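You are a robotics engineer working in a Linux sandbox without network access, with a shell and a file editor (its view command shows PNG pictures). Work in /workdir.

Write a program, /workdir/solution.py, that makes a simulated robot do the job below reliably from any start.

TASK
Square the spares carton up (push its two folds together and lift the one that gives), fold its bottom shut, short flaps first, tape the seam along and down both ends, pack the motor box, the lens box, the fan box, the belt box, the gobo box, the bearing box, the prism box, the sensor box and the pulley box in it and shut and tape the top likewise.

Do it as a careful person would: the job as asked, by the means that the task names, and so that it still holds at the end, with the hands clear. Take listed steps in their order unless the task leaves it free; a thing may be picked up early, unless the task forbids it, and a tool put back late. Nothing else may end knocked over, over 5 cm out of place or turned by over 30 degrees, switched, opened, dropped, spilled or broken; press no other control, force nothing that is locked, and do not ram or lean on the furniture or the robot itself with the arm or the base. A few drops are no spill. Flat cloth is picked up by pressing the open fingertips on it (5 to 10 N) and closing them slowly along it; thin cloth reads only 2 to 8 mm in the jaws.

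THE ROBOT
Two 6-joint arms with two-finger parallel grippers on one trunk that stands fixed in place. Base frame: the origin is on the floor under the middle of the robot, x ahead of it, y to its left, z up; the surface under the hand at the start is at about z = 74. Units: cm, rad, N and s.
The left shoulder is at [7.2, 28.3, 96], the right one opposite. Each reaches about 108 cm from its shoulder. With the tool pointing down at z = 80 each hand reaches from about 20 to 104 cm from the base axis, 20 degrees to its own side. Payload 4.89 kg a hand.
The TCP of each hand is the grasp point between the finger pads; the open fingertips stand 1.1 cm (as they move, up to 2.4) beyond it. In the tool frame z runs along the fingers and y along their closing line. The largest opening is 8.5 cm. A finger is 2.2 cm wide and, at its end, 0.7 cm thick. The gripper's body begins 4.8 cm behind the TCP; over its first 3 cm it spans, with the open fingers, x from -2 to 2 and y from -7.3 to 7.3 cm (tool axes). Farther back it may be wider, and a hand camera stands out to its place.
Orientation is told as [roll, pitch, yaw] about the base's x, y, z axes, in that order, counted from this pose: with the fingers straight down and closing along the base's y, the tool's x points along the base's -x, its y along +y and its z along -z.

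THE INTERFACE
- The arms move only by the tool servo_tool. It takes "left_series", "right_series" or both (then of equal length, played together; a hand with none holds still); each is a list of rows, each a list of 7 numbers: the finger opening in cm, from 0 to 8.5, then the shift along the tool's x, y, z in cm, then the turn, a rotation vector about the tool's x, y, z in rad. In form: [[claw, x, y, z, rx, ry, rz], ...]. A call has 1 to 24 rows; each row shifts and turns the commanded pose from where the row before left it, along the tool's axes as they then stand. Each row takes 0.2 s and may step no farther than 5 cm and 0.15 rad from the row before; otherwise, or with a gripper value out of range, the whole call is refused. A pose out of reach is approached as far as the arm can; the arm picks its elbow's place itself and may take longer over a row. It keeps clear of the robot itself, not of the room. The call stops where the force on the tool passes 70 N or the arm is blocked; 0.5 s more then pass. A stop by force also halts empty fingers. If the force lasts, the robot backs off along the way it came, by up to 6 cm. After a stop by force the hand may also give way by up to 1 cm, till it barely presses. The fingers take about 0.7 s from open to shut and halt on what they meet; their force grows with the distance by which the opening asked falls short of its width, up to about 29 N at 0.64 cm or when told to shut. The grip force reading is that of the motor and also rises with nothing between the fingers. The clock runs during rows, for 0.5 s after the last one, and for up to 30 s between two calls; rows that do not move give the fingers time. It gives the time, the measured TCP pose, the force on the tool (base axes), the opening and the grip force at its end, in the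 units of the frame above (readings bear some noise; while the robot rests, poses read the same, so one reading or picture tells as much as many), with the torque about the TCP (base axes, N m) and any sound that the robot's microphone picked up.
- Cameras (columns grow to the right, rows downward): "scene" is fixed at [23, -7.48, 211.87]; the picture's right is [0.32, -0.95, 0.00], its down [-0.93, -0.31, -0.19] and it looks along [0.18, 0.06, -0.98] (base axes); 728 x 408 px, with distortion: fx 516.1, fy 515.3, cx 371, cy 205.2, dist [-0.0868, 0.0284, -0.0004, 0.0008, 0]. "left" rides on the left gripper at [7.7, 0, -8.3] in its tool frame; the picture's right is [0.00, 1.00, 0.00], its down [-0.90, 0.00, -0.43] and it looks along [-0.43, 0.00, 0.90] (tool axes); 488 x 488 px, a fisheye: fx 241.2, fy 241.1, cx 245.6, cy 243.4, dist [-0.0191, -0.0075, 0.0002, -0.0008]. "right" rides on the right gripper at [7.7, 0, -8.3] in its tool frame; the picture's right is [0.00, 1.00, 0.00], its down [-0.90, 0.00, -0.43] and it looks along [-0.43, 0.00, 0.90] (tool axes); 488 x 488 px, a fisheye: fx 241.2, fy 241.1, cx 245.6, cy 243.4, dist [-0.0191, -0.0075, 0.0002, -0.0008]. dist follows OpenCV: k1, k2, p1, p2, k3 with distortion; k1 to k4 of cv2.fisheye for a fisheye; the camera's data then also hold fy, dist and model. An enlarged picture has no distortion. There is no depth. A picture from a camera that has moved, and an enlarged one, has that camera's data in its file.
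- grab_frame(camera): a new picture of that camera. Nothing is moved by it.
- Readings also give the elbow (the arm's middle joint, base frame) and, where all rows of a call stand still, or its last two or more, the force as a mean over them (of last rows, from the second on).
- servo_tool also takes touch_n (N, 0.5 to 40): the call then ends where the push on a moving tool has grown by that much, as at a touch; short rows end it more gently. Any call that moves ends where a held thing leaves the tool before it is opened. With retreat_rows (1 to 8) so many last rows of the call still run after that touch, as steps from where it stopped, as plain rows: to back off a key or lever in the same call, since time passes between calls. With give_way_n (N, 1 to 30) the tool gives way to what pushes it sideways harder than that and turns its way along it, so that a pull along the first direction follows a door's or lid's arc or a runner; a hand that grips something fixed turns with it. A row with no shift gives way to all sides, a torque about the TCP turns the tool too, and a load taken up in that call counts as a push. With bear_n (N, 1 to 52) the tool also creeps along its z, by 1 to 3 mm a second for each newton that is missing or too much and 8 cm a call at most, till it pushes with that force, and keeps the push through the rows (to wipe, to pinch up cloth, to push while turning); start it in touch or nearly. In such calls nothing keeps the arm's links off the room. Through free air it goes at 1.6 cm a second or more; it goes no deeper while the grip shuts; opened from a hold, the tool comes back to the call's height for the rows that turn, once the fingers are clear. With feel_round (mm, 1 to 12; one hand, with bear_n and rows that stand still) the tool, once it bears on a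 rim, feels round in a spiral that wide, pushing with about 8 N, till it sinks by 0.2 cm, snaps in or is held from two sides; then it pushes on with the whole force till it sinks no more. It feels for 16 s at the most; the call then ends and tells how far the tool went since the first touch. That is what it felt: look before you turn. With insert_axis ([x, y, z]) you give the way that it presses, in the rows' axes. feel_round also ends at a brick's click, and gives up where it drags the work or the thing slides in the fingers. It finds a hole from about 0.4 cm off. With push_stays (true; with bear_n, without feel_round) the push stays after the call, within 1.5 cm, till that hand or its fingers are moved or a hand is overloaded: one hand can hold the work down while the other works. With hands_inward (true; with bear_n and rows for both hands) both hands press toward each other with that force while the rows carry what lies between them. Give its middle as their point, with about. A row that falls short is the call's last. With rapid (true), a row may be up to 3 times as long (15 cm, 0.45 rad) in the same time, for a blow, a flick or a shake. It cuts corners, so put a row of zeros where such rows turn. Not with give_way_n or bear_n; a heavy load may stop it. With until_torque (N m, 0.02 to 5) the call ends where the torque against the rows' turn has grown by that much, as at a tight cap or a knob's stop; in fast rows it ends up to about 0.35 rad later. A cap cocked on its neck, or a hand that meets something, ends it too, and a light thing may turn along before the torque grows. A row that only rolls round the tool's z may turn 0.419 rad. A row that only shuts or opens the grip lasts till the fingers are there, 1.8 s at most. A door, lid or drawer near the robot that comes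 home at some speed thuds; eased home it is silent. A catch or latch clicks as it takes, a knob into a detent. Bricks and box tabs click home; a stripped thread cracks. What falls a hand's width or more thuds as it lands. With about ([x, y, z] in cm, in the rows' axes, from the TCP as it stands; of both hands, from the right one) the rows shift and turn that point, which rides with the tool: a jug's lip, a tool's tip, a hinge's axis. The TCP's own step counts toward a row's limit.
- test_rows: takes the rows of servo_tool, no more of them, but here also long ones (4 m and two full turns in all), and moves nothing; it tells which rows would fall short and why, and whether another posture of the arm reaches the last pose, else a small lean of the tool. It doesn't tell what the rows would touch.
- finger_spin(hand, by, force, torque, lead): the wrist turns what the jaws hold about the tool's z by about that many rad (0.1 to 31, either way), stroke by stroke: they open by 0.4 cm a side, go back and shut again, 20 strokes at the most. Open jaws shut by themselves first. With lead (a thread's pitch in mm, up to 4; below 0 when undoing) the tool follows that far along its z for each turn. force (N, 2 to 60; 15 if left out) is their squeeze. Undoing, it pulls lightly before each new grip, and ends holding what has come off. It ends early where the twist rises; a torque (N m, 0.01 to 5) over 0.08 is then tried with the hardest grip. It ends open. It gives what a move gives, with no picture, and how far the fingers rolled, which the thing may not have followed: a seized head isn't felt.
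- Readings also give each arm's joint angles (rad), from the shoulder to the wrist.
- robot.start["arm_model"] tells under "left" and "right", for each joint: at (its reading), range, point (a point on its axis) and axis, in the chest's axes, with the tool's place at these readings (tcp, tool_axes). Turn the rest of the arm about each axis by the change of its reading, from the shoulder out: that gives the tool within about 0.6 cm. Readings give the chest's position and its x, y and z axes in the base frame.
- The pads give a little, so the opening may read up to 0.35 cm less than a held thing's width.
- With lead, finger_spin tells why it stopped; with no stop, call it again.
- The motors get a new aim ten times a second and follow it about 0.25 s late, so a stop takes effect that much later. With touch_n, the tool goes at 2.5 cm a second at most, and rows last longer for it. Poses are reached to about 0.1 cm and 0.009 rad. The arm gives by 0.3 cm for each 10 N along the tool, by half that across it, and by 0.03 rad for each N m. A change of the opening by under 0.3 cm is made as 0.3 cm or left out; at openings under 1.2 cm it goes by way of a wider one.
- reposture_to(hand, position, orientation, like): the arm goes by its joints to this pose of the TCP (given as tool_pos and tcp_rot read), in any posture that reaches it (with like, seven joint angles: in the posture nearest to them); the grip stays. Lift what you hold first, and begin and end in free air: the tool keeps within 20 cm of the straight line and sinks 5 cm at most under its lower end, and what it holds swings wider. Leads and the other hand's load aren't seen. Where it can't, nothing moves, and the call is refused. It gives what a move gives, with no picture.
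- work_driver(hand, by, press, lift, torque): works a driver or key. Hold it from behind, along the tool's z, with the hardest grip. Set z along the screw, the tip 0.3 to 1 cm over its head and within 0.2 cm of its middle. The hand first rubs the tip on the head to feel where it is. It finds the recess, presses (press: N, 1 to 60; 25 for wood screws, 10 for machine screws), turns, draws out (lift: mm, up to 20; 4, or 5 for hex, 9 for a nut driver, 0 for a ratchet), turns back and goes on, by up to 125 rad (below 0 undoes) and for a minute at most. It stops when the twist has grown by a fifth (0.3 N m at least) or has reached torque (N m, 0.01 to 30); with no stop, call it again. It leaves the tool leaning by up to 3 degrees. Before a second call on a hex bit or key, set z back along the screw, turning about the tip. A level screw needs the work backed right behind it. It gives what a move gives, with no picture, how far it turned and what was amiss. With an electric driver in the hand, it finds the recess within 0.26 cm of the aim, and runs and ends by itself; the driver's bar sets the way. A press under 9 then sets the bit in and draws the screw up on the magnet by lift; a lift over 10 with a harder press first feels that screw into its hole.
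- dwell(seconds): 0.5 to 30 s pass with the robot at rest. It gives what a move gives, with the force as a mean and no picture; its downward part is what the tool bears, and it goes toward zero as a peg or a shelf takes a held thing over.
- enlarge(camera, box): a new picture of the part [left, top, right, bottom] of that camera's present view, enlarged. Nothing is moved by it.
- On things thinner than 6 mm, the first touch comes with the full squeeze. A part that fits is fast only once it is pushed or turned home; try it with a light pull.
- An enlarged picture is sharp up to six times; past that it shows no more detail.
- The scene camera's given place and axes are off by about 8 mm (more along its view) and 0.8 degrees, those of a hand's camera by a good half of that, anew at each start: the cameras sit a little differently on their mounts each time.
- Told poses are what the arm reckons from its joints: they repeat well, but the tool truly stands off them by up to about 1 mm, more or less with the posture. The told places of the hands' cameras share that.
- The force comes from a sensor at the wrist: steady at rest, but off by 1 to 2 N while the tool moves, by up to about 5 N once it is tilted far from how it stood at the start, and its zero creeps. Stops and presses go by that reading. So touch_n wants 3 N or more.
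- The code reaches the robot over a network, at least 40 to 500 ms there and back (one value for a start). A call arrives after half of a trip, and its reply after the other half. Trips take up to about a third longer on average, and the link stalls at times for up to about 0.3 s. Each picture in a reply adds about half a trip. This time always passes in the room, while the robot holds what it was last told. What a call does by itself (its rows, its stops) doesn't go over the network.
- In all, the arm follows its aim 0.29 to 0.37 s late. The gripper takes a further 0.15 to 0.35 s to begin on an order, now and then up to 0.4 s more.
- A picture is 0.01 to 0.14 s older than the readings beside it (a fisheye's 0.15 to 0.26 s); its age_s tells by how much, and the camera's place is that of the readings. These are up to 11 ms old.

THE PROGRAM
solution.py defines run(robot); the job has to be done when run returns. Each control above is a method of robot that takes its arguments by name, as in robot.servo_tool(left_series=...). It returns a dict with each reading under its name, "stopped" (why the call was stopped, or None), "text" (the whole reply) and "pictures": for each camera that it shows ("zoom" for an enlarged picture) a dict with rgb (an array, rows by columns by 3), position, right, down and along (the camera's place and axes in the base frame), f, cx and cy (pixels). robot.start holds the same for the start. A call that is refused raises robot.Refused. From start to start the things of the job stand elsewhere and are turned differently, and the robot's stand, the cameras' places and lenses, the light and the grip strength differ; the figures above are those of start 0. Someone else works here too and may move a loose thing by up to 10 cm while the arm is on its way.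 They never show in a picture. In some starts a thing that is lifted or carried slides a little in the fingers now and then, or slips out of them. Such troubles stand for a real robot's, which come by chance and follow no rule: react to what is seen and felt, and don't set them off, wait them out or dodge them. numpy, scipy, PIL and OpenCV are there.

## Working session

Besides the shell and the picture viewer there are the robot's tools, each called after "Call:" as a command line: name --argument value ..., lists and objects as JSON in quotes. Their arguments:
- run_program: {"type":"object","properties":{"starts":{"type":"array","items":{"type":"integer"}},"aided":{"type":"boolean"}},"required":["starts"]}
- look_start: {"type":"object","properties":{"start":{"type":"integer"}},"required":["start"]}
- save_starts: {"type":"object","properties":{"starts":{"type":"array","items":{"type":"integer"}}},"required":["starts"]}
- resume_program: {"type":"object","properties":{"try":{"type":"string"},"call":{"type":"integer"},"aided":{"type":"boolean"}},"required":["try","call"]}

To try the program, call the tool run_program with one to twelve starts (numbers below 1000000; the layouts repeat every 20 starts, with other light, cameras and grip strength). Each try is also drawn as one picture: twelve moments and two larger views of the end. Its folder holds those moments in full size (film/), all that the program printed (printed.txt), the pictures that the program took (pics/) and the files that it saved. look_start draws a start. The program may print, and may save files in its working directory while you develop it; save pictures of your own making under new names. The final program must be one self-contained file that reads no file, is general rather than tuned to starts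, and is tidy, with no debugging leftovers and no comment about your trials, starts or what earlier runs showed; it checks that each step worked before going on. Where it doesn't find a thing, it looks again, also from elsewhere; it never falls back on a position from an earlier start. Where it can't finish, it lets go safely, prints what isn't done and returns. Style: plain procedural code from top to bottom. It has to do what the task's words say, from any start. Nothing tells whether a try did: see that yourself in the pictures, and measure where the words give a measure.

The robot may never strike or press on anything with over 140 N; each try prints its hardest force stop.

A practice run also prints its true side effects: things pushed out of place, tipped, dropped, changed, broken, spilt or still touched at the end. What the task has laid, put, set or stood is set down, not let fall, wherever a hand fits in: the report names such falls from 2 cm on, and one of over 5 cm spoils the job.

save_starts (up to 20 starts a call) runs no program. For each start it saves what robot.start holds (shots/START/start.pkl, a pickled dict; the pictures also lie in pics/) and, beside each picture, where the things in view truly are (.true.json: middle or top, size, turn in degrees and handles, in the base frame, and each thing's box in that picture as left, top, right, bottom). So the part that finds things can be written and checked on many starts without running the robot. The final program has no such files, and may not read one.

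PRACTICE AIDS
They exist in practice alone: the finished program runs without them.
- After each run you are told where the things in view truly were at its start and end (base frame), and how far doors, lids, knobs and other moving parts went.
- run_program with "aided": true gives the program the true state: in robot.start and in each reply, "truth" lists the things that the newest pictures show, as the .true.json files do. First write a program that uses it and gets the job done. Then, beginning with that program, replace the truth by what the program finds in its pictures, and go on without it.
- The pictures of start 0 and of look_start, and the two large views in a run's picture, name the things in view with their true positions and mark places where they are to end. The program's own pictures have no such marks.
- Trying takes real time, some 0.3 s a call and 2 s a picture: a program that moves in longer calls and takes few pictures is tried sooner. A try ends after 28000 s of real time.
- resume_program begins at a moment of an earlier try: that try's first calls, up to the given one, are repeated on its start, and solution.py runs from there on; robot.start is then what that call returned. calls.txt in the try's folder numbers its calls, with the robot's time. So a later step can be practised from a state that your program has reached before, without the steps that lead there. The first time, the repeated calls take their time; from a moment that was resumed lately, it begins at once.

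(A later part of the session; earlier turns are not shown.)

```bash
cd /workdir/dev; ls; wc -l p*.py; cat mk.sh; cat p1.py
```

```text
bak064
bak073
cam.py
d1.py
d2.py
d3.py
d4.py
d5.py
d6.py
dbg.py
dry.py
e1.py
e10.py
e11.py
e12.py
e13.py
e2.py
e3.py
e4.py
e5.py
e6.py
e7.py
e8.py
e9.py
fl0.py
g1.py
g2.py
g3.py
g4.py
g5.py
gp.py
gun0.py
kin.py
lay.py
lg.py
lib0.py
mk.sh
model0.py
mont.py
mv.py
o1.py
o2.py
o3.py
o4.py
o5.py
o6.py
off.py
ofl.py
ov.py
p1.py
p2.py
p3.py
p3_old.py
p4.py
p4_old.py
p5.py
qv.py
rs.py
sq0.py
st.py
t1.py
t2.py
t3.py
tf.py
tp0.py
  194 p1.py
  408 p2.py
  452 p3.py
  401 p3_old.py
  365 p4.py
  226 p4_old.py
  140 p5.py
 2186 total
#!/bin/bash
cd /workdir/dev; cat "$@" > ../solution.py; python3 -m py_compile ../solution.py
"""Squares up, tapes, packs and seals the spares carton with two arms."""
import re

import cv2
import numpy as np
from scipy.optimize import least_squares, linear_sum_assignment
from scipy.spatial.transform import Rotation

HANDS = ('left', 'right')
UP = np.array([0.0, 0.0, 1.0])
DOWN = np.diag([-1.0, 1.0, -1.0])        # tool axes with the fingers straight down
S = {}                                   # the robot, its last reading and what is known of the scene

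# The carton, in cm: inner length and width, the walls' height, the flaps' depth, the card's thickness.
LENGTH, WIDTH, WALL, FLAP, CARD = 22.0, 15.0, 9.6, 7.5, 0.35
FLAT_LENGTH, TUBE = LENGTH + WIDTH, WALL + 2 * FLAP
OUTER = (LENGTH + 2 * CARD, WIDTH + 2 * CARD)
ONE_END_SHUT, BOTH_ENDS_SHUT = 17.45, 10.2

# The boxes in the order of packing: size and colour.
BOXES = {
    'motor': ((4.6, 4.6, 3.6), (70, 70, 72)),
    'lens': ((4.2, 4.2, 3.2), (232, 232, 228)),
    'fan': ((4.5, 4.5, 2.4), (75, 130, 205)),
    'belt': ((4.0, 5.2, 2.2), (238, 206, 55)),
    'gobo': ((3.8, 3.8, 2.0), (140, 95, 185)),
    'bearing': ((3.4, 3.4, 2.8), (220, 80, 75)),
    'prism': ((4.0, 4.0, 3.0), (85, 162, 100)),
    'sensor': ((3.2, 5.0, 2.0), (240, 148, 52)),
    'pulley': ((3.2, 3.2, 2.6), (172, 174, 178)),
}

# The tape gun's own frame has x toward its nose and y toward its roll.
HUB = np.array([3.6, 0.9, 5.4])


class Trouble(Exception):
    """A step did not work and cannot be repaired."""


# ---------------------------------------------------------------- geometry

def vec(*v):
    return np.array(v, float)


def unit(v):
    return np.asarray(v, float) / np.linalg.norm(v)


def rot(axis, deg):
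    return Rotation.from_rotvec(unit(axis) * np.radians(deg)).as_matrix()


def wrap(deg, period=360.0):
    return (deg + period / 2) % period - period / 2


def axes(yaw):
    """The level directions along and across a heading."""
    R = rot(UP, yaw)
    return R[:, 0], R[:, 1]


def down(yaw):
    return rot(UP, yaw) @ DOWN


def leaning(out, deg):
    """Tool axes with the camera side facing `out` and the hand leaning that way."""
    t = np.radians(deg)
    z = -out * np.sin(t) - UP * np.cos(t)
    x = out * np.cos(t) - UP * np.sin(t)
    return np.column_stack([x, np.cross(z, x), z])


def turn_between(a, b):
    return Rotation.from_matrix(a.T @ b).as_rotvec()


def above(p, height):
    """The point at that height over the table, over p."""
    return vec(p[0], p[1], S['table'] + height)


def tip_reach(gap):
    """How far the fingertips stand beyond the TCP at an opening."""
    return float(np.interp(gap, [0, 2, 4, 6, 8.5], [2.4, 2.35, 2.2, 1.85, 1.1]))


# ---------------------------------------------------------------- moving

def call(name, **args):
    reply = getattr(S['robot'], name)(**args)
    if 'left_tool_pos' in reply:
        S['reading'] = reply
    S['heard'] += str(reply.get('heard') or '')
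    S['moved'] = name in ('servo_tool', 'reposture_to')
    return reply


def pose(hand):
    r = S['reading']
    return vec(*r[hand + '_tool_pos']), Rotation.from_euler('xyz', r[hand + '_tcp_rot']).as_matrix() @ DOWN


def force(hand):
    return vec(*S['reading'][hand + '_wrist_force'])


def gap(hand):
    return S['reading'][hand + '_finger_gap']


def rest(seconds=0.5):
    call('dwell', seconds=seconds)


def plan(ways, step, turn):
    """Each hand's states at short steps through its waypoints, and the waypoint that each step leads to."""
    path = {h: [S['aim'][h] + (S['opening'][h],)] for h in ways}
    leads_to = []
    for i in range(max(map(len, ways.values()))):
        legs = {h: (path[h][-1], w[min(i, len(w) - 1)]) for h, w in ways.items()}
        n = int(np.ceil(max(max(np.linalg.norm(b[0] - a[0]) / step, np.linalg.norm(turn_between(a[1], b[1])) / turn, 1)
                            for a, b in legs.values())))
        leads_to += [i] * n
        for h, (a, b) in legs.items():
            spin = turn_between(a[1], b[1])
            path[h] += [(a[0] + (b[0] - a[0]) * t, a[1] @ Rotation.from_rotvec(spin * t).as_matrix(),
                         b[2] if len(b) > 2 else a[2]) for t in np.arange(1, n + 1) / n]
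    return path, leads_to


def rows(states):
    """The servo's rows from each state (position, axes, opening) to the next."""
    return [[float(v) for v in (b[2], *a[1].T @ (b[0] - a[0]), *turn_between(a[1], b[1]))] for a, b in zip(states, states[1:])]


def in_reach(*stops):
    """Whether both hands can go through some pairs of states."""
    series = {h + '_series': rows([S['aim'][h]] + [stop[h] for stop in stops]) for h in HANDS}
    return 'fall short' not in call('test_rows', **series)['text']


def arrived(hand):
    (p, R), (aim, aim_axes) = pose(hand), S['aim'][hand]
    slack = 1 + np.linalg.norm(force(hand)) / 15
    return np.linalg.norm(p - aim) < 0.7 * slack and np.linalg.norm(turn_between(R, aim_axes)) < 0.05 * slack


def move(left=None, right=None, step=4.0, turn=0.14, **options):
    """Drives the hands together through waypoints (position, axes[, opening]).

    Returns why the move ended early, or None. It goes on when something merely leaves the fingers."""
    ways = {h: [w] if isinstance(w, tuple) else w for h, w in zip(HANDS, (left, right)) if w is not None}
    path, leads_to = plan(ways, step, turn)
    for i in range(0, len(leads_to), 24):
        series = {}
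        for h in ways:
            part = path[h][i:i + 25]
            series[h + '_series'] = rows(part)
            S['aim'][h], S['opening'][h] = part[-1][:2], part[-1][2]
        why = call('servo_tool', **series, **options)['stopped']
        if why:
            S['aim'] = {h: pose(h) for h in HANDS}
            if 'held thing' not in why:
                return why
            row = re.search(r'row (\d+)', why)
            reached = leads_to[min(i + int(row[1]) - 1 if row else i, len(leads_to) - 1)]
            return move(**{h: w[min(reached, len(w) - 1):] for h, w in ways.items()}, step=step, turn=turn, **options)
        if not all(map(arrived, ways)):
            rest()
        short = [h for h in ways if not arrived(h)]
        if short:
            S['aim'].update({h: pose(h) for h in short})
            return 'the %s hand fell short' % short[0]
    return None


def go(left=None, right=None, **options):
    """A move that has to arrive."""
    why = move(left, right, **options)
    if why:
        raise Trouble('a move was stopped: ' + why)


def shifted(hand, by):
    p, R = S['aim'][hand]
    return p + by, R


def grip(hand, opening):
    move(**{hand: S['aim'][hand] + (opening,)})
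```

```bash
cd /workdir/dev; cat p4.py
```

```text
# ---------------------------------------------------------------- folding the flaps

def on_carton(s, w, z):
    """A point along the seam, across it and over the shut flaps' surface."""
    along, across = axes(S['carton'][2])
    return above(S['carton'], S['top'] + z) + along * s + across * w


def on_flap(out, deg, radius, aside, R, opening):
    """The hand's pose that has a fingertip on the outside of the flap facing `out`, folded by an angle."""
    along, across = axes(S['carton'][2])
    if abs(out @ along) > 0.5:
        hinge = on_carton(0, aside, -0.68) + out * (LENGTH + CARD) / 2
    else:
        hinge = on_carton(aside, 0, -0.25) + out * (WIDTH + CARD) / 2
    c, s = np.cos(np.radians(deg)), np.sin(np.radians(deg))
    normal = out * c + UP * s
    thickness = np.abs(normal @ R[:, :2]) @ (1.1, 0.35 if opening else 0.7)
    tip = hinge + (UP * c - out * s) * radius + normal * (CARD / 2 + thickness)
    return tip - R[:, 2] * tip_reach(opening) - out * (opening / 2 + 0.35) * bool(opening), R, opening


def press(hand, newtons):
    """Lowers a hand till it bears on the flaps with that force; returns how high its fingertips are over them."""
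    for _ in range(5):
        missing = newtons - force(hand)[2]
        if abs(missing) < 3 or gap(hand) > S['opening'][hand] + 0.6:
            break
        move(**{hand: shifted(hand, -UP * np.clip(missing / 30, -0.6, 0.6))}, step=0.4)
    p, R = pose(hand)
    return (p + R[:, 2] * tip_reach(gap(hand)) - on_carton(0, 0, 0))[2] - 1.1 * abs(R[2, 0])


def holding_down(s, w, z):
    """The left hand's pose with a fingertip on each long flap."""
    return on_carton(s, w, z + tip_reach(7)), down(S['carton'][2]), 7.0


def lifted(way, by):
    return (way[0] + UP * by, *way[1:])


def fold_short_flaps():
    """Folds both short flaps at once and leaves the left hand's open fingers holding them; tells whether it feels them."""
    yaw = S['carton'][2]
    along = axes(yaw)[0]

    def left(deg):
        return on_flap(-along, deg, np.interp(deg, [45, 90], [5.5, 6.57]), 2.3, down(yaw - 90), 8.5)

    def right(deg):
        return on_flap(along, deg, np.interp(deg, [45, 80], [5.5, 3.6]), 2.3, leaning(along, 45), 0)

    go(left=lifted(left(-20), 8), right=lifted(right(-20), 8))
    if move(left=left(-20), right=right(-20), step=2):
        return False
    idle = force('left')[2]
    stopped = move(left=[left(a) for a in (0, 15, 30, 45, 55, 60, 66, 78, 94)],
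                   right=[right(a) for a in (0, 15, 30, 45, 55, 70, 85, 94, 94)], step=0.8)
    go(right=shifted('right', along * 4 + UP * 4), step=2.5)
    S['flap force'] = force('left')[2] - idle
    return not stopped and force('left')[2] - idle > 1.5


def fold_long_flaps():
    """Folds the long flaps and leaves the left hand holding both; tells whether they lie flat."""
    yaw = S['carton'][2]
    along, across = axes(yaw)
    angles = (-5, 5, 15, 25, 35, 45, 60, 75, 90)

    def near(deg):
        return on_flap(-across, deg, np.interp(deg, [-5, 45, 90], [7.3, 6.5, 5.2]), 4, leaning(axes(yaw - 30)[0], 45), 0)

    def far(deg):
        return on_flap(across, deg, np.interp(deg, [-5, 45, 90], [6.8, 6.0, 3.82]), -7, down(yaw), 7.0)

    go(right=[(on_carton(15, -9, 9), leaning(along, 45), 0), lifted(near(-20), 3), near(-20)], step=2.5)
    move(right=[near(a) for a in angles], step=0.8)
    heights = [press('right', 22)]
    go(left=[shifted('left', UP * 10), lifted(far(-20), 5), far(-20)], step=2.5)
    move(left=[far(a) for a in angles], step=0.8)
    heights.append(press('left', 26))
    go(right=shifted('right', along * 5 + UP * 10))
    return max(heights) < 0.8


# ---------------------------------------------------------------- taping

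END = OUTER[0] / 2                       # the end walls' place along the seam
HANDLE = vec(-4.5, -1.6, 2.6)            # where the jaws take the gun
ROLLER = vec(14.15, -5.05, 2.9)
NOSE = vec(18.8, -3.38, 0.08)            # from the TCP to the roller while the gun hangs in the jaws
CARRYING = (-0.92, 0.55, 0, 1.48, 0.46, 0.78, -0.35)   # the right arm's posture at the gun's place
TAPING = (-0.51, 0.12, 0, 2.14, 0.69, -0.45, 0.26)     # and at the carton


def gun_pose(roller, yaw, pitch, roll=90, slid=0.0, tipped=0.0):
    """The right hand's pose for the roller's place, with the gun's nose pitched down by an angle."""
    R = rot(UP, yaw) @ rot((0, 1, 0), pitch) @ rot((1, 0, 0), roll)
    return roller - R @ (NOSE + (slid, 0, 0)), R @ rot((0, 1, 0), -tipped) @ DOWN


def gun_at(s, z, pitch):
    return gun_pose(on_carton(s, 0, z), S['carton'][2], pitch, 90, *S['slide'])


def has_gun():
    return abs(gap('right') - 2.1) < 0.4


def see_slide():
    """Measures how far the gun has slid and tipped in the jaws since it was gripped."""
    if not has_gun():
        return
    (back, up), (first_back, first_up) = handle_in_jaws(), S['handle']
    level, radius = np.median(first_up), np.maximum(np.hypot(back, up), 4)
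    tipped = np.degrees(np.median(np.arctan2(up, back) - np.arcsin(np.clip(level / radius, -1, 1))))
    slid = np.hypot(first_back[0], first_up[0]) - radius[0]
    if abs(tipped) < 25 and -1 < slid < 6:
        S['slide'] = slid, tipped


def rearing(at):
    """The poses that rear the gun up from where it lies while its nose stays on the table."""
    roller, poses = placed([ROLLER], at)[0], []
    for t in np.linspace(0, 1, 13):
        level = np.cos(np.radians(55 * t)) * np.cos(np.radians(90 * t))
        height = ROLLER[2] * level + 1.2 * np.sqrt(1 - level ** 2) - 0.3
        poses.append(gun_pose(above(roller, height), at[2] * (1 - t) - 8 * t, 55 * t, 90 * t, *S['slide']))
    return poses


def swing_to(p, R, posture):
    """Takes the right hand to a pose by the joints, which turns its wrist over."""
    angles = Rotation.from_matrix(R @ DOWN).as_euler('xyz')
    for _ in range(8):
        try:
            call('reposture_to', hand='right', position=p.tolist(), orientation=angles.tolist(), like=list(posture))
        except S['robot'].Refused:
            continue
        S['aim']['right'] = pose('right')
        if np.linalg.norm(pose('right')[0] - p) < 1:
            return
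    raise Trouble('the right arm could not turn its wrist over')


def gun_stations():
    """The gun's poses on either side of the wrist's turn."""
    return gun_pose(above(vec(58, -56), 12), -8, 70), gun_pose(above(on_carton(15, 0, 0), 12), S['carton'][2], 105)


def take_gun():
    """Takes the gun by its handle and rears it up; tells whether the hand has it."""
    for attempt in range(4):
        at = look_at_gun(S['gun'])
        if at is None:
            break
        if attempt == 0:
            S['gun'] = at
        p, R = placed([HANDLE], at)[0], down(at[2])
        go(right=[(p + UP * 16, R, 6), (p + UP * 5, R)])
        if not move(right=(p, R), step=0.5, touch_n=6):
            grip('right', 0)
            S.update(handle=handle_in_jaws(), slide=(0, 0))
            if has_gun() and not move(right=rearing(at)[1:], turn=0.08):
                go(right=[shifted('right', UP * 4), gun_stations()[0]])
                if has_gun():
                    return True
        grip('right', 6)
    return False


def put_gun_back():
    """Lays the gun down as it lay; tells whether the hand had it all the way."""
    see_slide()
    poses = [lifted(way, 0.7) for way in rearing(S['gun'])[::-1]]
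    go(right=lifted(poses[0], 6))
    move(right=poses, step=1.5, turn=0.08)
    move(right=shifted('right', -UP * 1.2), step=0.1, touch_n=4)
    kept = has_gun()
    grip('right', 6)
    raise_hands(26, ['right'])
    return kept


def lay_hanging_gun(start, end, lean):
    """Lands the hanging gun on its nose, draws the handle back and down and at last leans it over."""
    along, across = axes(S['gun'][2])

    def hand(up):
        return rot(along, np.interp(up, [0.1, 0.6], [lean, 0])) @ rot(across, np.interp(up, [0.6, 1], [0, -20])) @ down(S['gun'][2])

    move(right=(above(start, 32), hand(1)), step=2)
    move(right=(above(start, 24), hand(1)), step=0.25, touch_n=3)
    span = pose('right')[0] - end
    if gap('right') > 1.7:
        move(right=[(end + span * up ** vec(1.7, 1.7, 1), hand(up)) for up in np.linspace(1, 0, 11)], step=1.0, turn=0.08, touch_n=40)


def carry_gun_home(middle, yaw, pitch, rolled):
    """Lifts the fallen gun by its handle's end and lays it down in its place, rolled toward its right side."""
    p = middle + rot(UP, yaw) @ rot((0, 1, 0), pitch) @ vec(-2.4, 0, 0) + UP * 1.6
    lean, aside, height = {0: (0, -1.6, 4.8), 90: (-45, -1.6, 6.5), 180: (80, 3, 8.8), -90: (45, 1.9, 7.6)}[rolled]
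    start, end = placed([(10.5, aside, 48 if p[1] > S['carton'][1] - 15 else 36), (-12.5, aside, height)], S['gun'])
    bearing = np.degrees(np.arctan2(*(p - SHOULDERS['right'])[1::-1]))
    yaw = bearing + np.clip(wrap(yaw - bearing), -170, 170)
    go(right=[(above(p, 32), down(yaw * t), 6) for t in (0, 0.5, 1)])
    move(right=(p, down(yaw)), step=0.5, touch_n=6)
    grip('right', 0)
    if 1.7 < gap('right') < 3.9:
        for t in (0, 0.5, 1):
            move(right=(start + (1 - t) * (p - start) * (1, 1, 0), down(yaw + (S['gun'][2] - yaw) * t)), step=2, turn=0.1)
        lay_hanging_gun(start, end, lean)
    grip('right', 5.5)
    move(right=shifted('right', -S['aim']['right'][1][:, 2] * 7), step=1.5)


def fetch_gun():
    """Searches the table for the gun after it has slipped, and brings it back to its place."""
    for _ in range(5):
        at = look_at_gun(S['gun'])
        if at is not None and np.linalg.norm((at - S['gun']) / (4.5, 4.5, 30)) < 1:
            return
        pictures = tour(SEARCH, {'left': vec(44, 6), 'right': vec(58, -46)})
        found = find_fallen_gun([prepared(p, h) for h in HANDS for p in pictures[h]])
        if found is None:
            break
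        stand_by('left')
        carry_gun_home(*found)
    print('The tape gun slipped and is not back in its place.')


def give(pitch):
    """How far the gun gives in the jaws for each newton, in the seam's plane: more across its handle."""
    c, s = np.cos(np.radians(pitch)), np.sin(np.radians(pitch))
    return 0.025 * np.outer((-c, s), (-c, s)) + 0.13 * np.outer((s, c), (s, c))


def roll(points, normal, newtons):
    """Rolls through (s, z, pitch) points of a face of the carton, keeping up a push; returns the last push."""
    normal = vec(*normal)
    for s, z, pitch in points:
        sag = give(pitch) @ normal
        move(right=gun_at(*vec(s, z) + normal * S['face'] - newtons * sag, pitch), step=1.0, turn=0.08)
        if not has_gun():
            raise Trouble('the tape gun slipped out of the jaws')
        felt = force('right') - S['idle']
        push = vec(felt @ axes(S['carton'][2])[0], felt[2]) @ normal
        S['face'] += np.clip(0.7 * (push - newtons) * (sag @ normal), -0.25, 0.4)
    return push


def land(s, z, pitch, normal, newtons):
    """Feels the roller onto a face of the carton."""
    for settle in (see_slide, rest):
        go(right=gun_at(*vec(s, z) + 2.8 * vec(*normal), pitch), step=1.0, turn=0.08)
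        settle()
    S['idle'] = force('right')
    for S['face'] in np.arange(2.1, -1.5, -0.3):
        if roll([(s, z, pitch)], normal, newtons) > 0.6 * newtons:
            return
    raise Trouble('the roller did not meet the carton')


def tape_right_end():
    """Starts the tape low on the right end wall and leads it over the edge."""
    start = min(5.4, S['top'] / 2 - 0.3)
    if force('left')[2] < 10:
        press('left', 16)
    land(END, -start, 110, (1, 0), 5.5)
    roll([(END, z, 110) for z in (-start, *np.linspace(-start, 0.6, 10))], (1, 0), 5.5)
    go(right=[gun_at(11.7, 1.9, 105), gun_at(10.8, 2.2, 75)], step=1, turn=0.08)
    land(10.6, 0, 70, (0, 1), 7)
    roll([(s, 0, 70) for s in (10.4, 10, 9, 8)], (0, 1), 9)


def tape_along():
    """Rolls along the seam while the left hand changes over to the taped end."""
    go(left=[holding_down(-7, 0, 7), holding_down(-7, 18, 11)])
    roll([(s, 0, 66) for s in (6.5, 4.5, 2, -0.5, -3, -5.5, -8, -9.5)], (0, 1), 9)
    roll([(-10, 0, pitch) for pitch in (50, 30)], (0, 1), 5)
    go(left=[holding_down(6, 16, 11), holding_down(6, 0, 7)])
    go(left=holding_down(6, 0, 1), step=2)
    move(left=holding_down(6, 0, -0.4), step=0.5)
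    press('left', 28)
    roll([(s, 0, 30) for s in (-11, -11.8)], (0, 1), 5)


def tape_left_end():
    """Rolls down the left end wall while tape is heard paying out, and tips the blade in till it snaps."""
    go(right=[gun_at(-13.1, 0.8, 30), gun_at(-13.4, 0.5, 5)], step=0.6)
    land(-END, -1, 5, (-1, 0), 5)
    rips = []
    for depth in np.arange(1.3, 5.7, 0.35):
        S['heard'] = ''
        roll([(-END, -depth, np.interp(depth, [3, 6], [5, 15]))], (-1, 0), 5)
        if 'rip' in S['heard'] and depth > 1.5:
            rips.append(depth)
        if rips and rips[-1] > max(rips[0] + 1.3, 3.6):
            break
    for pitch in (25, 35, 44, 48, 52, 56, 60):
        S['heard'] = ''
        roll([(-END, -depth - 0.15, pitch)], (-1, 0), 4)
        if pitch > 40 and 'snap' in S['heard']:
            break
    go(right=gun_at(-14.5, -depth, 44), step=1.5)


def tape_seam():
    """Tapes up the right end, along the seam and down the left end, and takes the gun away again."""
    along, across = axes(S['carton'][2])
    swing_to(*gun_stations()[1], TAPING)
    try:
        tape_right_end()
        tape_along()
        tape_left_end()
    except Trouble as why:
        print('The taping was broken off because %s.' % why)
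    go(left=[shifted('left', UP * 7), shifted('left', UP * 11 + across * 16), holding_down(-7, 22, 11)])
    p, R = S['aim']['right']
    s = (p + R @ DOWN @ NOSE - on_carton(0, 0, 0)) @ along
    go(right=[shifted('right', along * np.sign(s) * 1.5), gun_at(s + np.sign(s) * 1.5, 5, np.interp(s, [-16, 15], [60, 90]))], step=2.5)
    go(right=[gun_at(15, 5, 90), gun_stations()[1]])
    swing_to(*gun_stations()[0], CARRYING)


def is_taped():
    """Whether orange tape shows all along the seam and down both ends."""
    move(left=viewpoint(on_carton(-END, 0, -4), -75, 55, 24), right=viewpoint(on_carton(END, 0, -4), 95, 55, 24))
    spots = [(s, 0) for s in range(-10, 11, 2)] + [(s, -z) for s in (-END, END) for z in (1, 2, 3, 4)]
    points = np.array([[on_carton(s, w, z) for w in (-1.3, 0, 1.3, -5, 5)] for s, z in spots])
    contrast = []
    for hand, hidden_end in zip(HANDS, (END, -END)):
        v = view(hand)
        orange = tones(sample(v['smooth'], project(v, points))) @ (1, -1)
        contrast.append((np.median(orange[:, :3], axis=1) - orange[:, 3:].mean(1)) * [s != hidden_end for s, _ in spots])
    raise_hands(32)
    S['contrast'] = np.max(contrast, axis=0)
    return np.max(contrast, axis=0).min() > 0.12


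def seal(stance, top):
    """Shuts and tapes the upper end of the standing carton, whose flaps will lie at that height."""
    S['top'] = top
    shut = block(*OUTER, 0, top)
    for _ in range(3):
        stand_carton(stance)
        if fold_short_flaps():
            break
        look_at_carton([stance[0]])
    else:
        raise Trouble('the short flaps could not be folded')
    for _ in range(3):
        if fold_long_flaps():
            look_at_carton([shut], ('right',))
            if take_gun():
                tape_seam()
            if not (has_gun() and put_gun_back()):
                fetch_gun()
        look_at_carton([shut])
        if is_taped():
            return
    raise Trouble('the seam could not be shut and taped')
```

```bash
cd /workdir/dev; cat p5.py; cat dbg.py; cat tf.py; cat t2.py; cat rs.py
```

```text
# ---------------------------------------------------------------- packing

# The carton's stances: its corners, and the height and sideways offset of its walls' middle.
SQUARED = (lying(70), 7.7, 0)
BOTTOM_UP = (block(*OUTER, 0, TUBE), 12.35, 0)
BOTTOM_SHUT = (block(*OUTER, 0, ONE_END_SHUT), 12.35, 0)
ON_ITS_SIDE = (block(OUTER[0], ONE_END_SHUT, 0, OUTER[1]), 7.85, 3.6)
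UPRIGHT = (block(*OUTER, 0, ONE_END_SHUT), 5.15, 0)

# The hand fits in only over the seam, so the boxes go in three stacks there.
PLACES, LEANS = (-5.1, 0.4, 5.9), (-26, -7, 10)
FLOORS, CEILINGS = (0.9, 0.35, 0.9), (9.3, 9.7, 9.3)
PLAN = (0, 1, 2, 2, 0, 1, 2, 0, 1)


def next_stack(levels):
    """The stack for the next box: as planned, unless the rest would then not fit."""
    done = len(S['packed'])
    heights = vec(*[size[2] for size, _ in BOXES.values()])[done:]
    choices = np.indices([3] * len(heights)).reshape(len(heights), -1).T
    tops = levels + ((choices[..., None] == range(3)) * heights[:, None]).sum(1)
    return choices[(30 * np.maximum(tops - CEILINGS, 0).sum(1) + (choices != PLAN[done:]).sum(1)).argmin(), 0]


def watch_carton():
    """Looks with the right hand whether the open carton still stands where it did, and else finds it anew."""
    lookout = viewpoint(above(S['bench'], 9), 80, 45, 55)
    move(right=lookout)
    at, score = fit_block([view('right')], UPRIGHT[0], S['carton'], 12, 30)
    if score < 0.4 or np.linalg.norm((at - S['carton'])[:2]) > 0.8:
        look_at_carton([UPRIGHT[0]])
        move(right=lookout)


def tip_flat(name, carton):
    """Tips a box that stands on a narrow side onto its broad one."""
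    at, size = S['boxes'][name]
    held = pick(name, 30, [way for way in grasps(name, carton, 30) if way[1] == size[0]])
    if held:
        move(left=holding(above(at, 4.6), held[0], -30, held[1]))
        lower(above(at, 1), held[0], -30, held[1])
        let_go(held[1])


def put_in(name, levels):
    """Tries to set a box on one of the stacks; tells whether it is in the carton."""
    carton = (S['carton'], *OUTER)
    if not locate(name, under(*carton)):
        return S['let fall'] == name
    at, size = S['boxes'][name]
    if distance_to(above(at, 0), *carton) < 12:
        local = own_frame(above(at, 0), S['carton'])[:2]
        x, y = np.clip(local, -vec(*OUTER) / 2, vec(*OUTER) / 2) - local
        move_box(name, distance_to(above(MAP_MIDDLE, 0) + MAP, *carton) < 10, carton, 30, S['carton'][2] + np.degrees(np.arctan2(y, x)))
        return False
    if size != BOXES[name][0]:
        tip_flat(name, carton)
        return False
    k = next_stack(levels)
    held = pick(name, LEANS[k], grasps(name, carton, LEANS[k]))
    if not held:
        return False
    yaw, width = held

    def over_stack(height):
        return above(S['carton'], height) + axes(S['carton'][2])[0] * PLACES[k], S['carton'][2], LEANS[k], width

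    raise_hands(22.5, ['left'])
    if gap('left') > width - 1:
        S['let fall'] = name
        move(left=holding(*over_stack(20)))
        watch_carton()
        move(left=holding(*over_stack(19)))
    if gap('left') < width - 1:
        return False
    levels[k] = lower(*over_stack(levels[k]), FLOORS[k])
    if gap('left') < width - 1 or levels[k] + size[2] < CEILINGS[k] + 0.3:
        levels[k] += size[2]
        let_go(width)
        return True
    go(left=[holding(*over_stack(20))] + [holding(above(at, z), yaw, LEANS[k], width) for z in (20, 4)])
    lower(above(at, 0), yaw, LEANS[k], width)
    let_go(width)
    return False


def pack():
    levels = vec(*FLOORS)
    S['let fall'] = None
    watch_carton()
    for name in BOXES:
        if not any(put_in(name, levels) for _ in range(9)):
            raise Trouble('the %s box could not be packed' % name)
        S['packed'].append(name)
        S['boxes'].pop(name, None)


# ---------------------------------------------------------------- the job

def shut_bottom():
    stand_carton(SQUARED, BOTTOM_UP)
    seal(BOTTOM_UP, ONE_END_SHUT)


def turn_upright():
    stand_carton(BOTTOM_SHUT, ON_ITS_SIDE, UPRIGHT)


def shut_top():
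    look_at_carton([UPRIGHT[0]])
    seal(UPRIGHT, BOTH_ENDS_SHUT)


STEPS = (('finding the things', survey), ('making room', make_room), ('squaring the carton up', square_up),
         ('shutting and taping the bottom', shut_bottom), ('turning the carton upright', turn_upright),
         ('packing the boxes', pack), ('shutting and taping the top', shut_top))


def let_go_safely():
    """Sets down what the hands hold and takes them clear."""
    for hand in HANDS:
        if S['opening'][hand] == 0 and gap(hand) > 1.5:
            move(**{hand: shifted(hand, -UP * 40)}, step=0.4, touch_n=4)
            grip(hand, gap(hand) + 1.5)
        move(**{hand: shifted(hand, UP * max(S['table'] + 30 - pose(hand)[0][2], 0))}, step=2)


def run(robot):
    S.update(robot=robot, reading=robot.start, heard='', moved=False, table=74.0, mount={}, tone={}, packed=[], missed=[])
    S.update(aim={h: pose(h) for h in HANDS}, opening={h: 8.5 for h in HANDS})
    for i, (_, step) in enumerate(STEPS):
        try:
            step()
        except Trouble as why:
            print('Stopped because %s. Not done: %s.' % (why, ', '.join(name for name, _ in STEPS[i:])))
            let_go_safely()
            return
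    print('The carton is packed, and taped at the bottom and the top.')

# ======== dev only
import pickle, builtins, traceback, warnings, time
warnings.filterwarnings('ignore')
np.set_printoptions(precision=2, suppress=True, linewidth=170)
D = dict(n=0, T={}, pics=0, verbose=False)
def log(*a):
    with open('log.txt', 'a') as f: builtins.print(*a, file=f)
_call = call
def call(name, **args):
    D['n'] += 1
    if D['n'] > D.get('n0', 0) + 1300: raise RuntimeError('too many calls')
    try: r = _call(name, **args)
    except Exception as e:
        log('#%d %s REFUSED %s' % (D['n'], name, e)); raise
    if r.get('truth'):
        D['last'] = {t['name']: t for t in r['truth']}; D['T'].update(D['last'])
    for k, p in (r.get('pictures') or {}).items():
        pickle.dump(dict(p, truth=D.get('last'), cam=args.get('camera'), reading={a: b for a, b in S['reading'].items() if a not in ('pictures', 'truth', 'text', 'arm_model')}), open('q%03d.pkl' % D['n'], 'wb'))
    extra = [l[:200] for l in r['text'].split('\n') if l and l.split(':')[0] not in r and name in ('servo_tool', 'reposture_to')]
    if r.get('stops so far') and r.get('stops so far') != D.get('stops'): D['stops'] = r.get('stops so far'); extra.append(D['stops'])
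    if 'held thing' in (r.get('stopped') or '') and gap('left') > 5.5 and gap('right') > 3 and not extra and not r.get('heard'): return r
    if D['verbose'] and name not in ('grab_frame', 'enlarge') or extra or (r.get('stopped') and ('touch_n' not in args or 'passed' in r['stopped'] or 'blocked' in r['stopped'])) or (r.get('heard') or 'rip') != 'rip':
        st(name[:5], *extra)
    return r
def st(tag='', *more):
    r = S['reading']
    log('#%d %s t%.0f' % (D['n'], tag, r['time']), 'L', pose('left')[0].round(1), force('left').round(1), gap('left'), 'R', pose('right')[0].round(1), force('right').round(1), gap('right'), (r['stopped'] or '')[:(300 if 'passed' in (r['stopped'] or '') or 'block' in (r['stopped'] or '') else 60)], r.get('heard') or '', *more)
def shot(name, cam='scene', box=None):
    r = call('grab_frame', camera=cam) if box is None else call('enlarge', camera=cam, box=box)
    p = next(iter(r['pictures'].values())); cv2.imwrite('v_%s.png' % name, p['rgb'][..., ::-1])
    T = D.get('last', {}); c = T.get('spares carton', {})
    log('   ', name, '#%d' % D['n'], c.get('centre'), c.get('yaw'), c.get('tilt'), 'in', T.get('spares carton inside', {}).get('top'), T.get('spares carton inside', {}).get('yaw'),
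        ' '.join('%s=%.1f' % (''.join(w[0] for w in n.split()[2:]), t['now']) for n, t in sorted(T.items()) if 'now' in t))
    return p
def dev_init(robot, n0=0):
    S.update(robot=robot, heard='', moved=False, table=74.0, reading=robot.start, mount={}, packed=[], missed=[]); S['tone'] = {}
    D['n'] = D['n0'] = n0
    if 'left_tool_pos' not in robot.start: rest()
    r = S['reading']
    S['aim'] = {h: pose(h) for h in HANDS}
    S['opening'] = {h: 0 if r[h + '_grasp_force'] > 10 and gap(h) < 3 else min(8.5, gap(h)) for h in HANDS}
    for t in robot.start.get('truth') or []: D['T'][t['name']] = t

def keep(tag):
    """state for a later resume"""
    pickle.dump({k: v for k, v in S.items() if k not in ('robot', 'reading')}, open('state_%s.pkl' % tag, 'wb'))
    c = D['T'].get('spares carton', {}); i = D['T'].get('spares carton inside', {})
    log('== %s at #%d t%.0f' % (tag, D['n'], S['reading']['time']), 'mine', S.get('carton'), 'true', c.get('centre'), c.get('yaw'), c.get('tilt'), 'in', i.get('top'), i.get('yaw'),
        ' '.join('%s=%.0f' % (''.join(w[0] for w in n.split()[2:]), t['now']) for n, t in sorted(D['T'].items()) if 'now' in t and abs(t['now']) > 2))
def traced(name):
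    f = globals()[name]
    def g(*a, **k):
        r = f(*a, **k)
        log('  %s%s #%d ->' % (name, tuple(x for x in a if isinstance(x, (str, int, float))), D['n']), r)
        return r
    globals()[name] = g

_move = move
def move(*a, **k):
    why = _move(*a, **k)
    if why and 'fell short' in why: st('SHORT', why, {h: (w if isinstance(w, tuple) else w[-1])[0].round(1) for h, w in k.items() if h in HANDS}, S['reading'][why.split()[1] + '_joint angles'])
    return why
def restore(robot, blob, n0):
    import base64, zlib
    dev_init(robot, n0); aim = S['aim']
    S.update(pickle.loads(zlib.decompress(base64.b64decode(blob))))
    S.setdefault('slide', (0, 0))
    if 'table tone' in S: S['tone'] = S.pop('table tone')
def staged(name):
    f = globals()[name]
    def g(*a, **k):
        r = f(*a, **k)
        D[name] = D.get(name, 0) + 1
        keep('%s%d' % (name, D[name]))
        if r is not None: log('     ->', r, S['contrast'] if name == 'is_taped' else S.get('flap force') if name == 'fold_short_flaps' else '')
        if name == 'survey': log('     table', S['table'])
        return r
    globals()[name] = g
_roll = roll
def roll(points, normal, newtons):
    for p in points:
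        push = _roll([p], normal, newtons)
        D.setdefault('rolls', []).append('%.1f,%.1f@%d:%.1f/%.1f%s' % (*p, push, S['face'], (S['reading'].get('heard') or ' ')[0].strip()))
    if len(points) > 1 or points[0][2] > 40 and points[0][0] < -11 and 'snap' in S['heard']: log('     roll #%d' % D['n'], gap('right'), ' '.join(D.pop('rolls')))
    return push
_see_slide = see_slide
def see_slide():
    _see_slide(); g = D.get('last', {}).get('red tape gun'); p, R = pose('right'); true = ''
    if g: c, h = [(vec(*x) - p) @ R @ DOWN for x in (g['centre'], g['handles'][0])]; true = '%.2f %.1f' % (c[0] - 4.5, np.degrees(np.arctan((h[2] - c[2] - 0.025) / 9.35)))
    log('   slide #%d %.2f %.1f true' % (D['n'], *S['slide']), true)
def instrument():
    for n in ('pick', 'lower', 'look_at_flat', 'look_at_carton', 'look_at_gun', 'search_boxes', 'close_in', 'press', 'slide_flat', 'push_folds', 'tip_flat', 'move_box', 'find_fallen_gun'): traced(n)
    for n in ('survey', 'make_room', 'square_up', 'turn_carton', 'stand_carton', 'fold_short_flaps', 'fold_long_flaps', 'take_gun', 'tape_seam', 'put_gun_back', 'is_taped', 'put_in', 'pack', 'carry_gun_home', 'fetch_gun'): staged(n)
    globals()['STEPS'] = tuple((a, globals()[f.__name__]) for a, f in STEPS)
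    def init(self, *a): log('TROUBLE #%d' % D['n'], *a, ' < '.join('%s:%d' % (f.name, f.lineno) for f in traceback.extract_stack()[-2:-9:-1] if f.name != 'g')); Exception.__init__(self, *a)
    Trouble.__init__ = init
_run = run
def run(robot):
    for t in robot.start.get('truth') or []: D['T'][t['name']] = t
    instrument()
    try: _run(robot); log('END #%d' % D['n'])
    except Exception: log(traceback.format_exc())
def gun(tag):
    view('right'); g = D['last'].get('red tape gun'); p = pose('right')[0]; Q = rot(UP, S['gun'][2]); log(tag, g and ((vec(*g['centre']) - p) @ Q, (vec(*g['handles'][0]) - p) @ Q, g['centre'], g['yaw'], g['tilt']))
def run(robot):
    restore(robot, BLOB, N0); instrument()
    _l = lay_hanging_gun
    def l2(*a):
        gun('hanging'); D['verbose'] = True; _l(*a); D['verbose'] = False; gun('laid')
    globals()['lay_hanging_gun'] = l2
    _m = move
    def m2(*a, **k):
        if k.get('touch_n') == 3: gun('swung')
        return _m(*a, **k)
    globals()['move'] = m2
    try:
        pictures = tour(SEARCH, {'left': vec(44, 6), 'right': vec(58, -46)})
        found = find_fallen_gun([prepared(p, h) for h in HANDS for p in pictures[h]])
        stand_by('left')
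        carry_gun_home(*found[:3], 90)
        fetch_gun()
        log('home', S['gun']); gun('end')
    except Exception: log(traceback.format_exc())
# python3 rs.py RUN TAG -> st.py with BLOB, N0 ; prints the call to resume at
import sys,glob,zlib,base64,re
d=sorted(glob.glob('/workdir/runs/'+sys.argv[1]+'*'))[-1]
n=int(re.findall(r'== %s at #(\d+)'%sys.argv[2],open(d+'/log.txt').read())[-1])
open('/workdir/dev/st.py','w').write('BLOB=%r\nN0=%d\n'%(base64.b64encode(zlib.compress(open(d+'/state_%s.pkl'%sys.argv[2],'rb').read())),n)); print(d,n)
```

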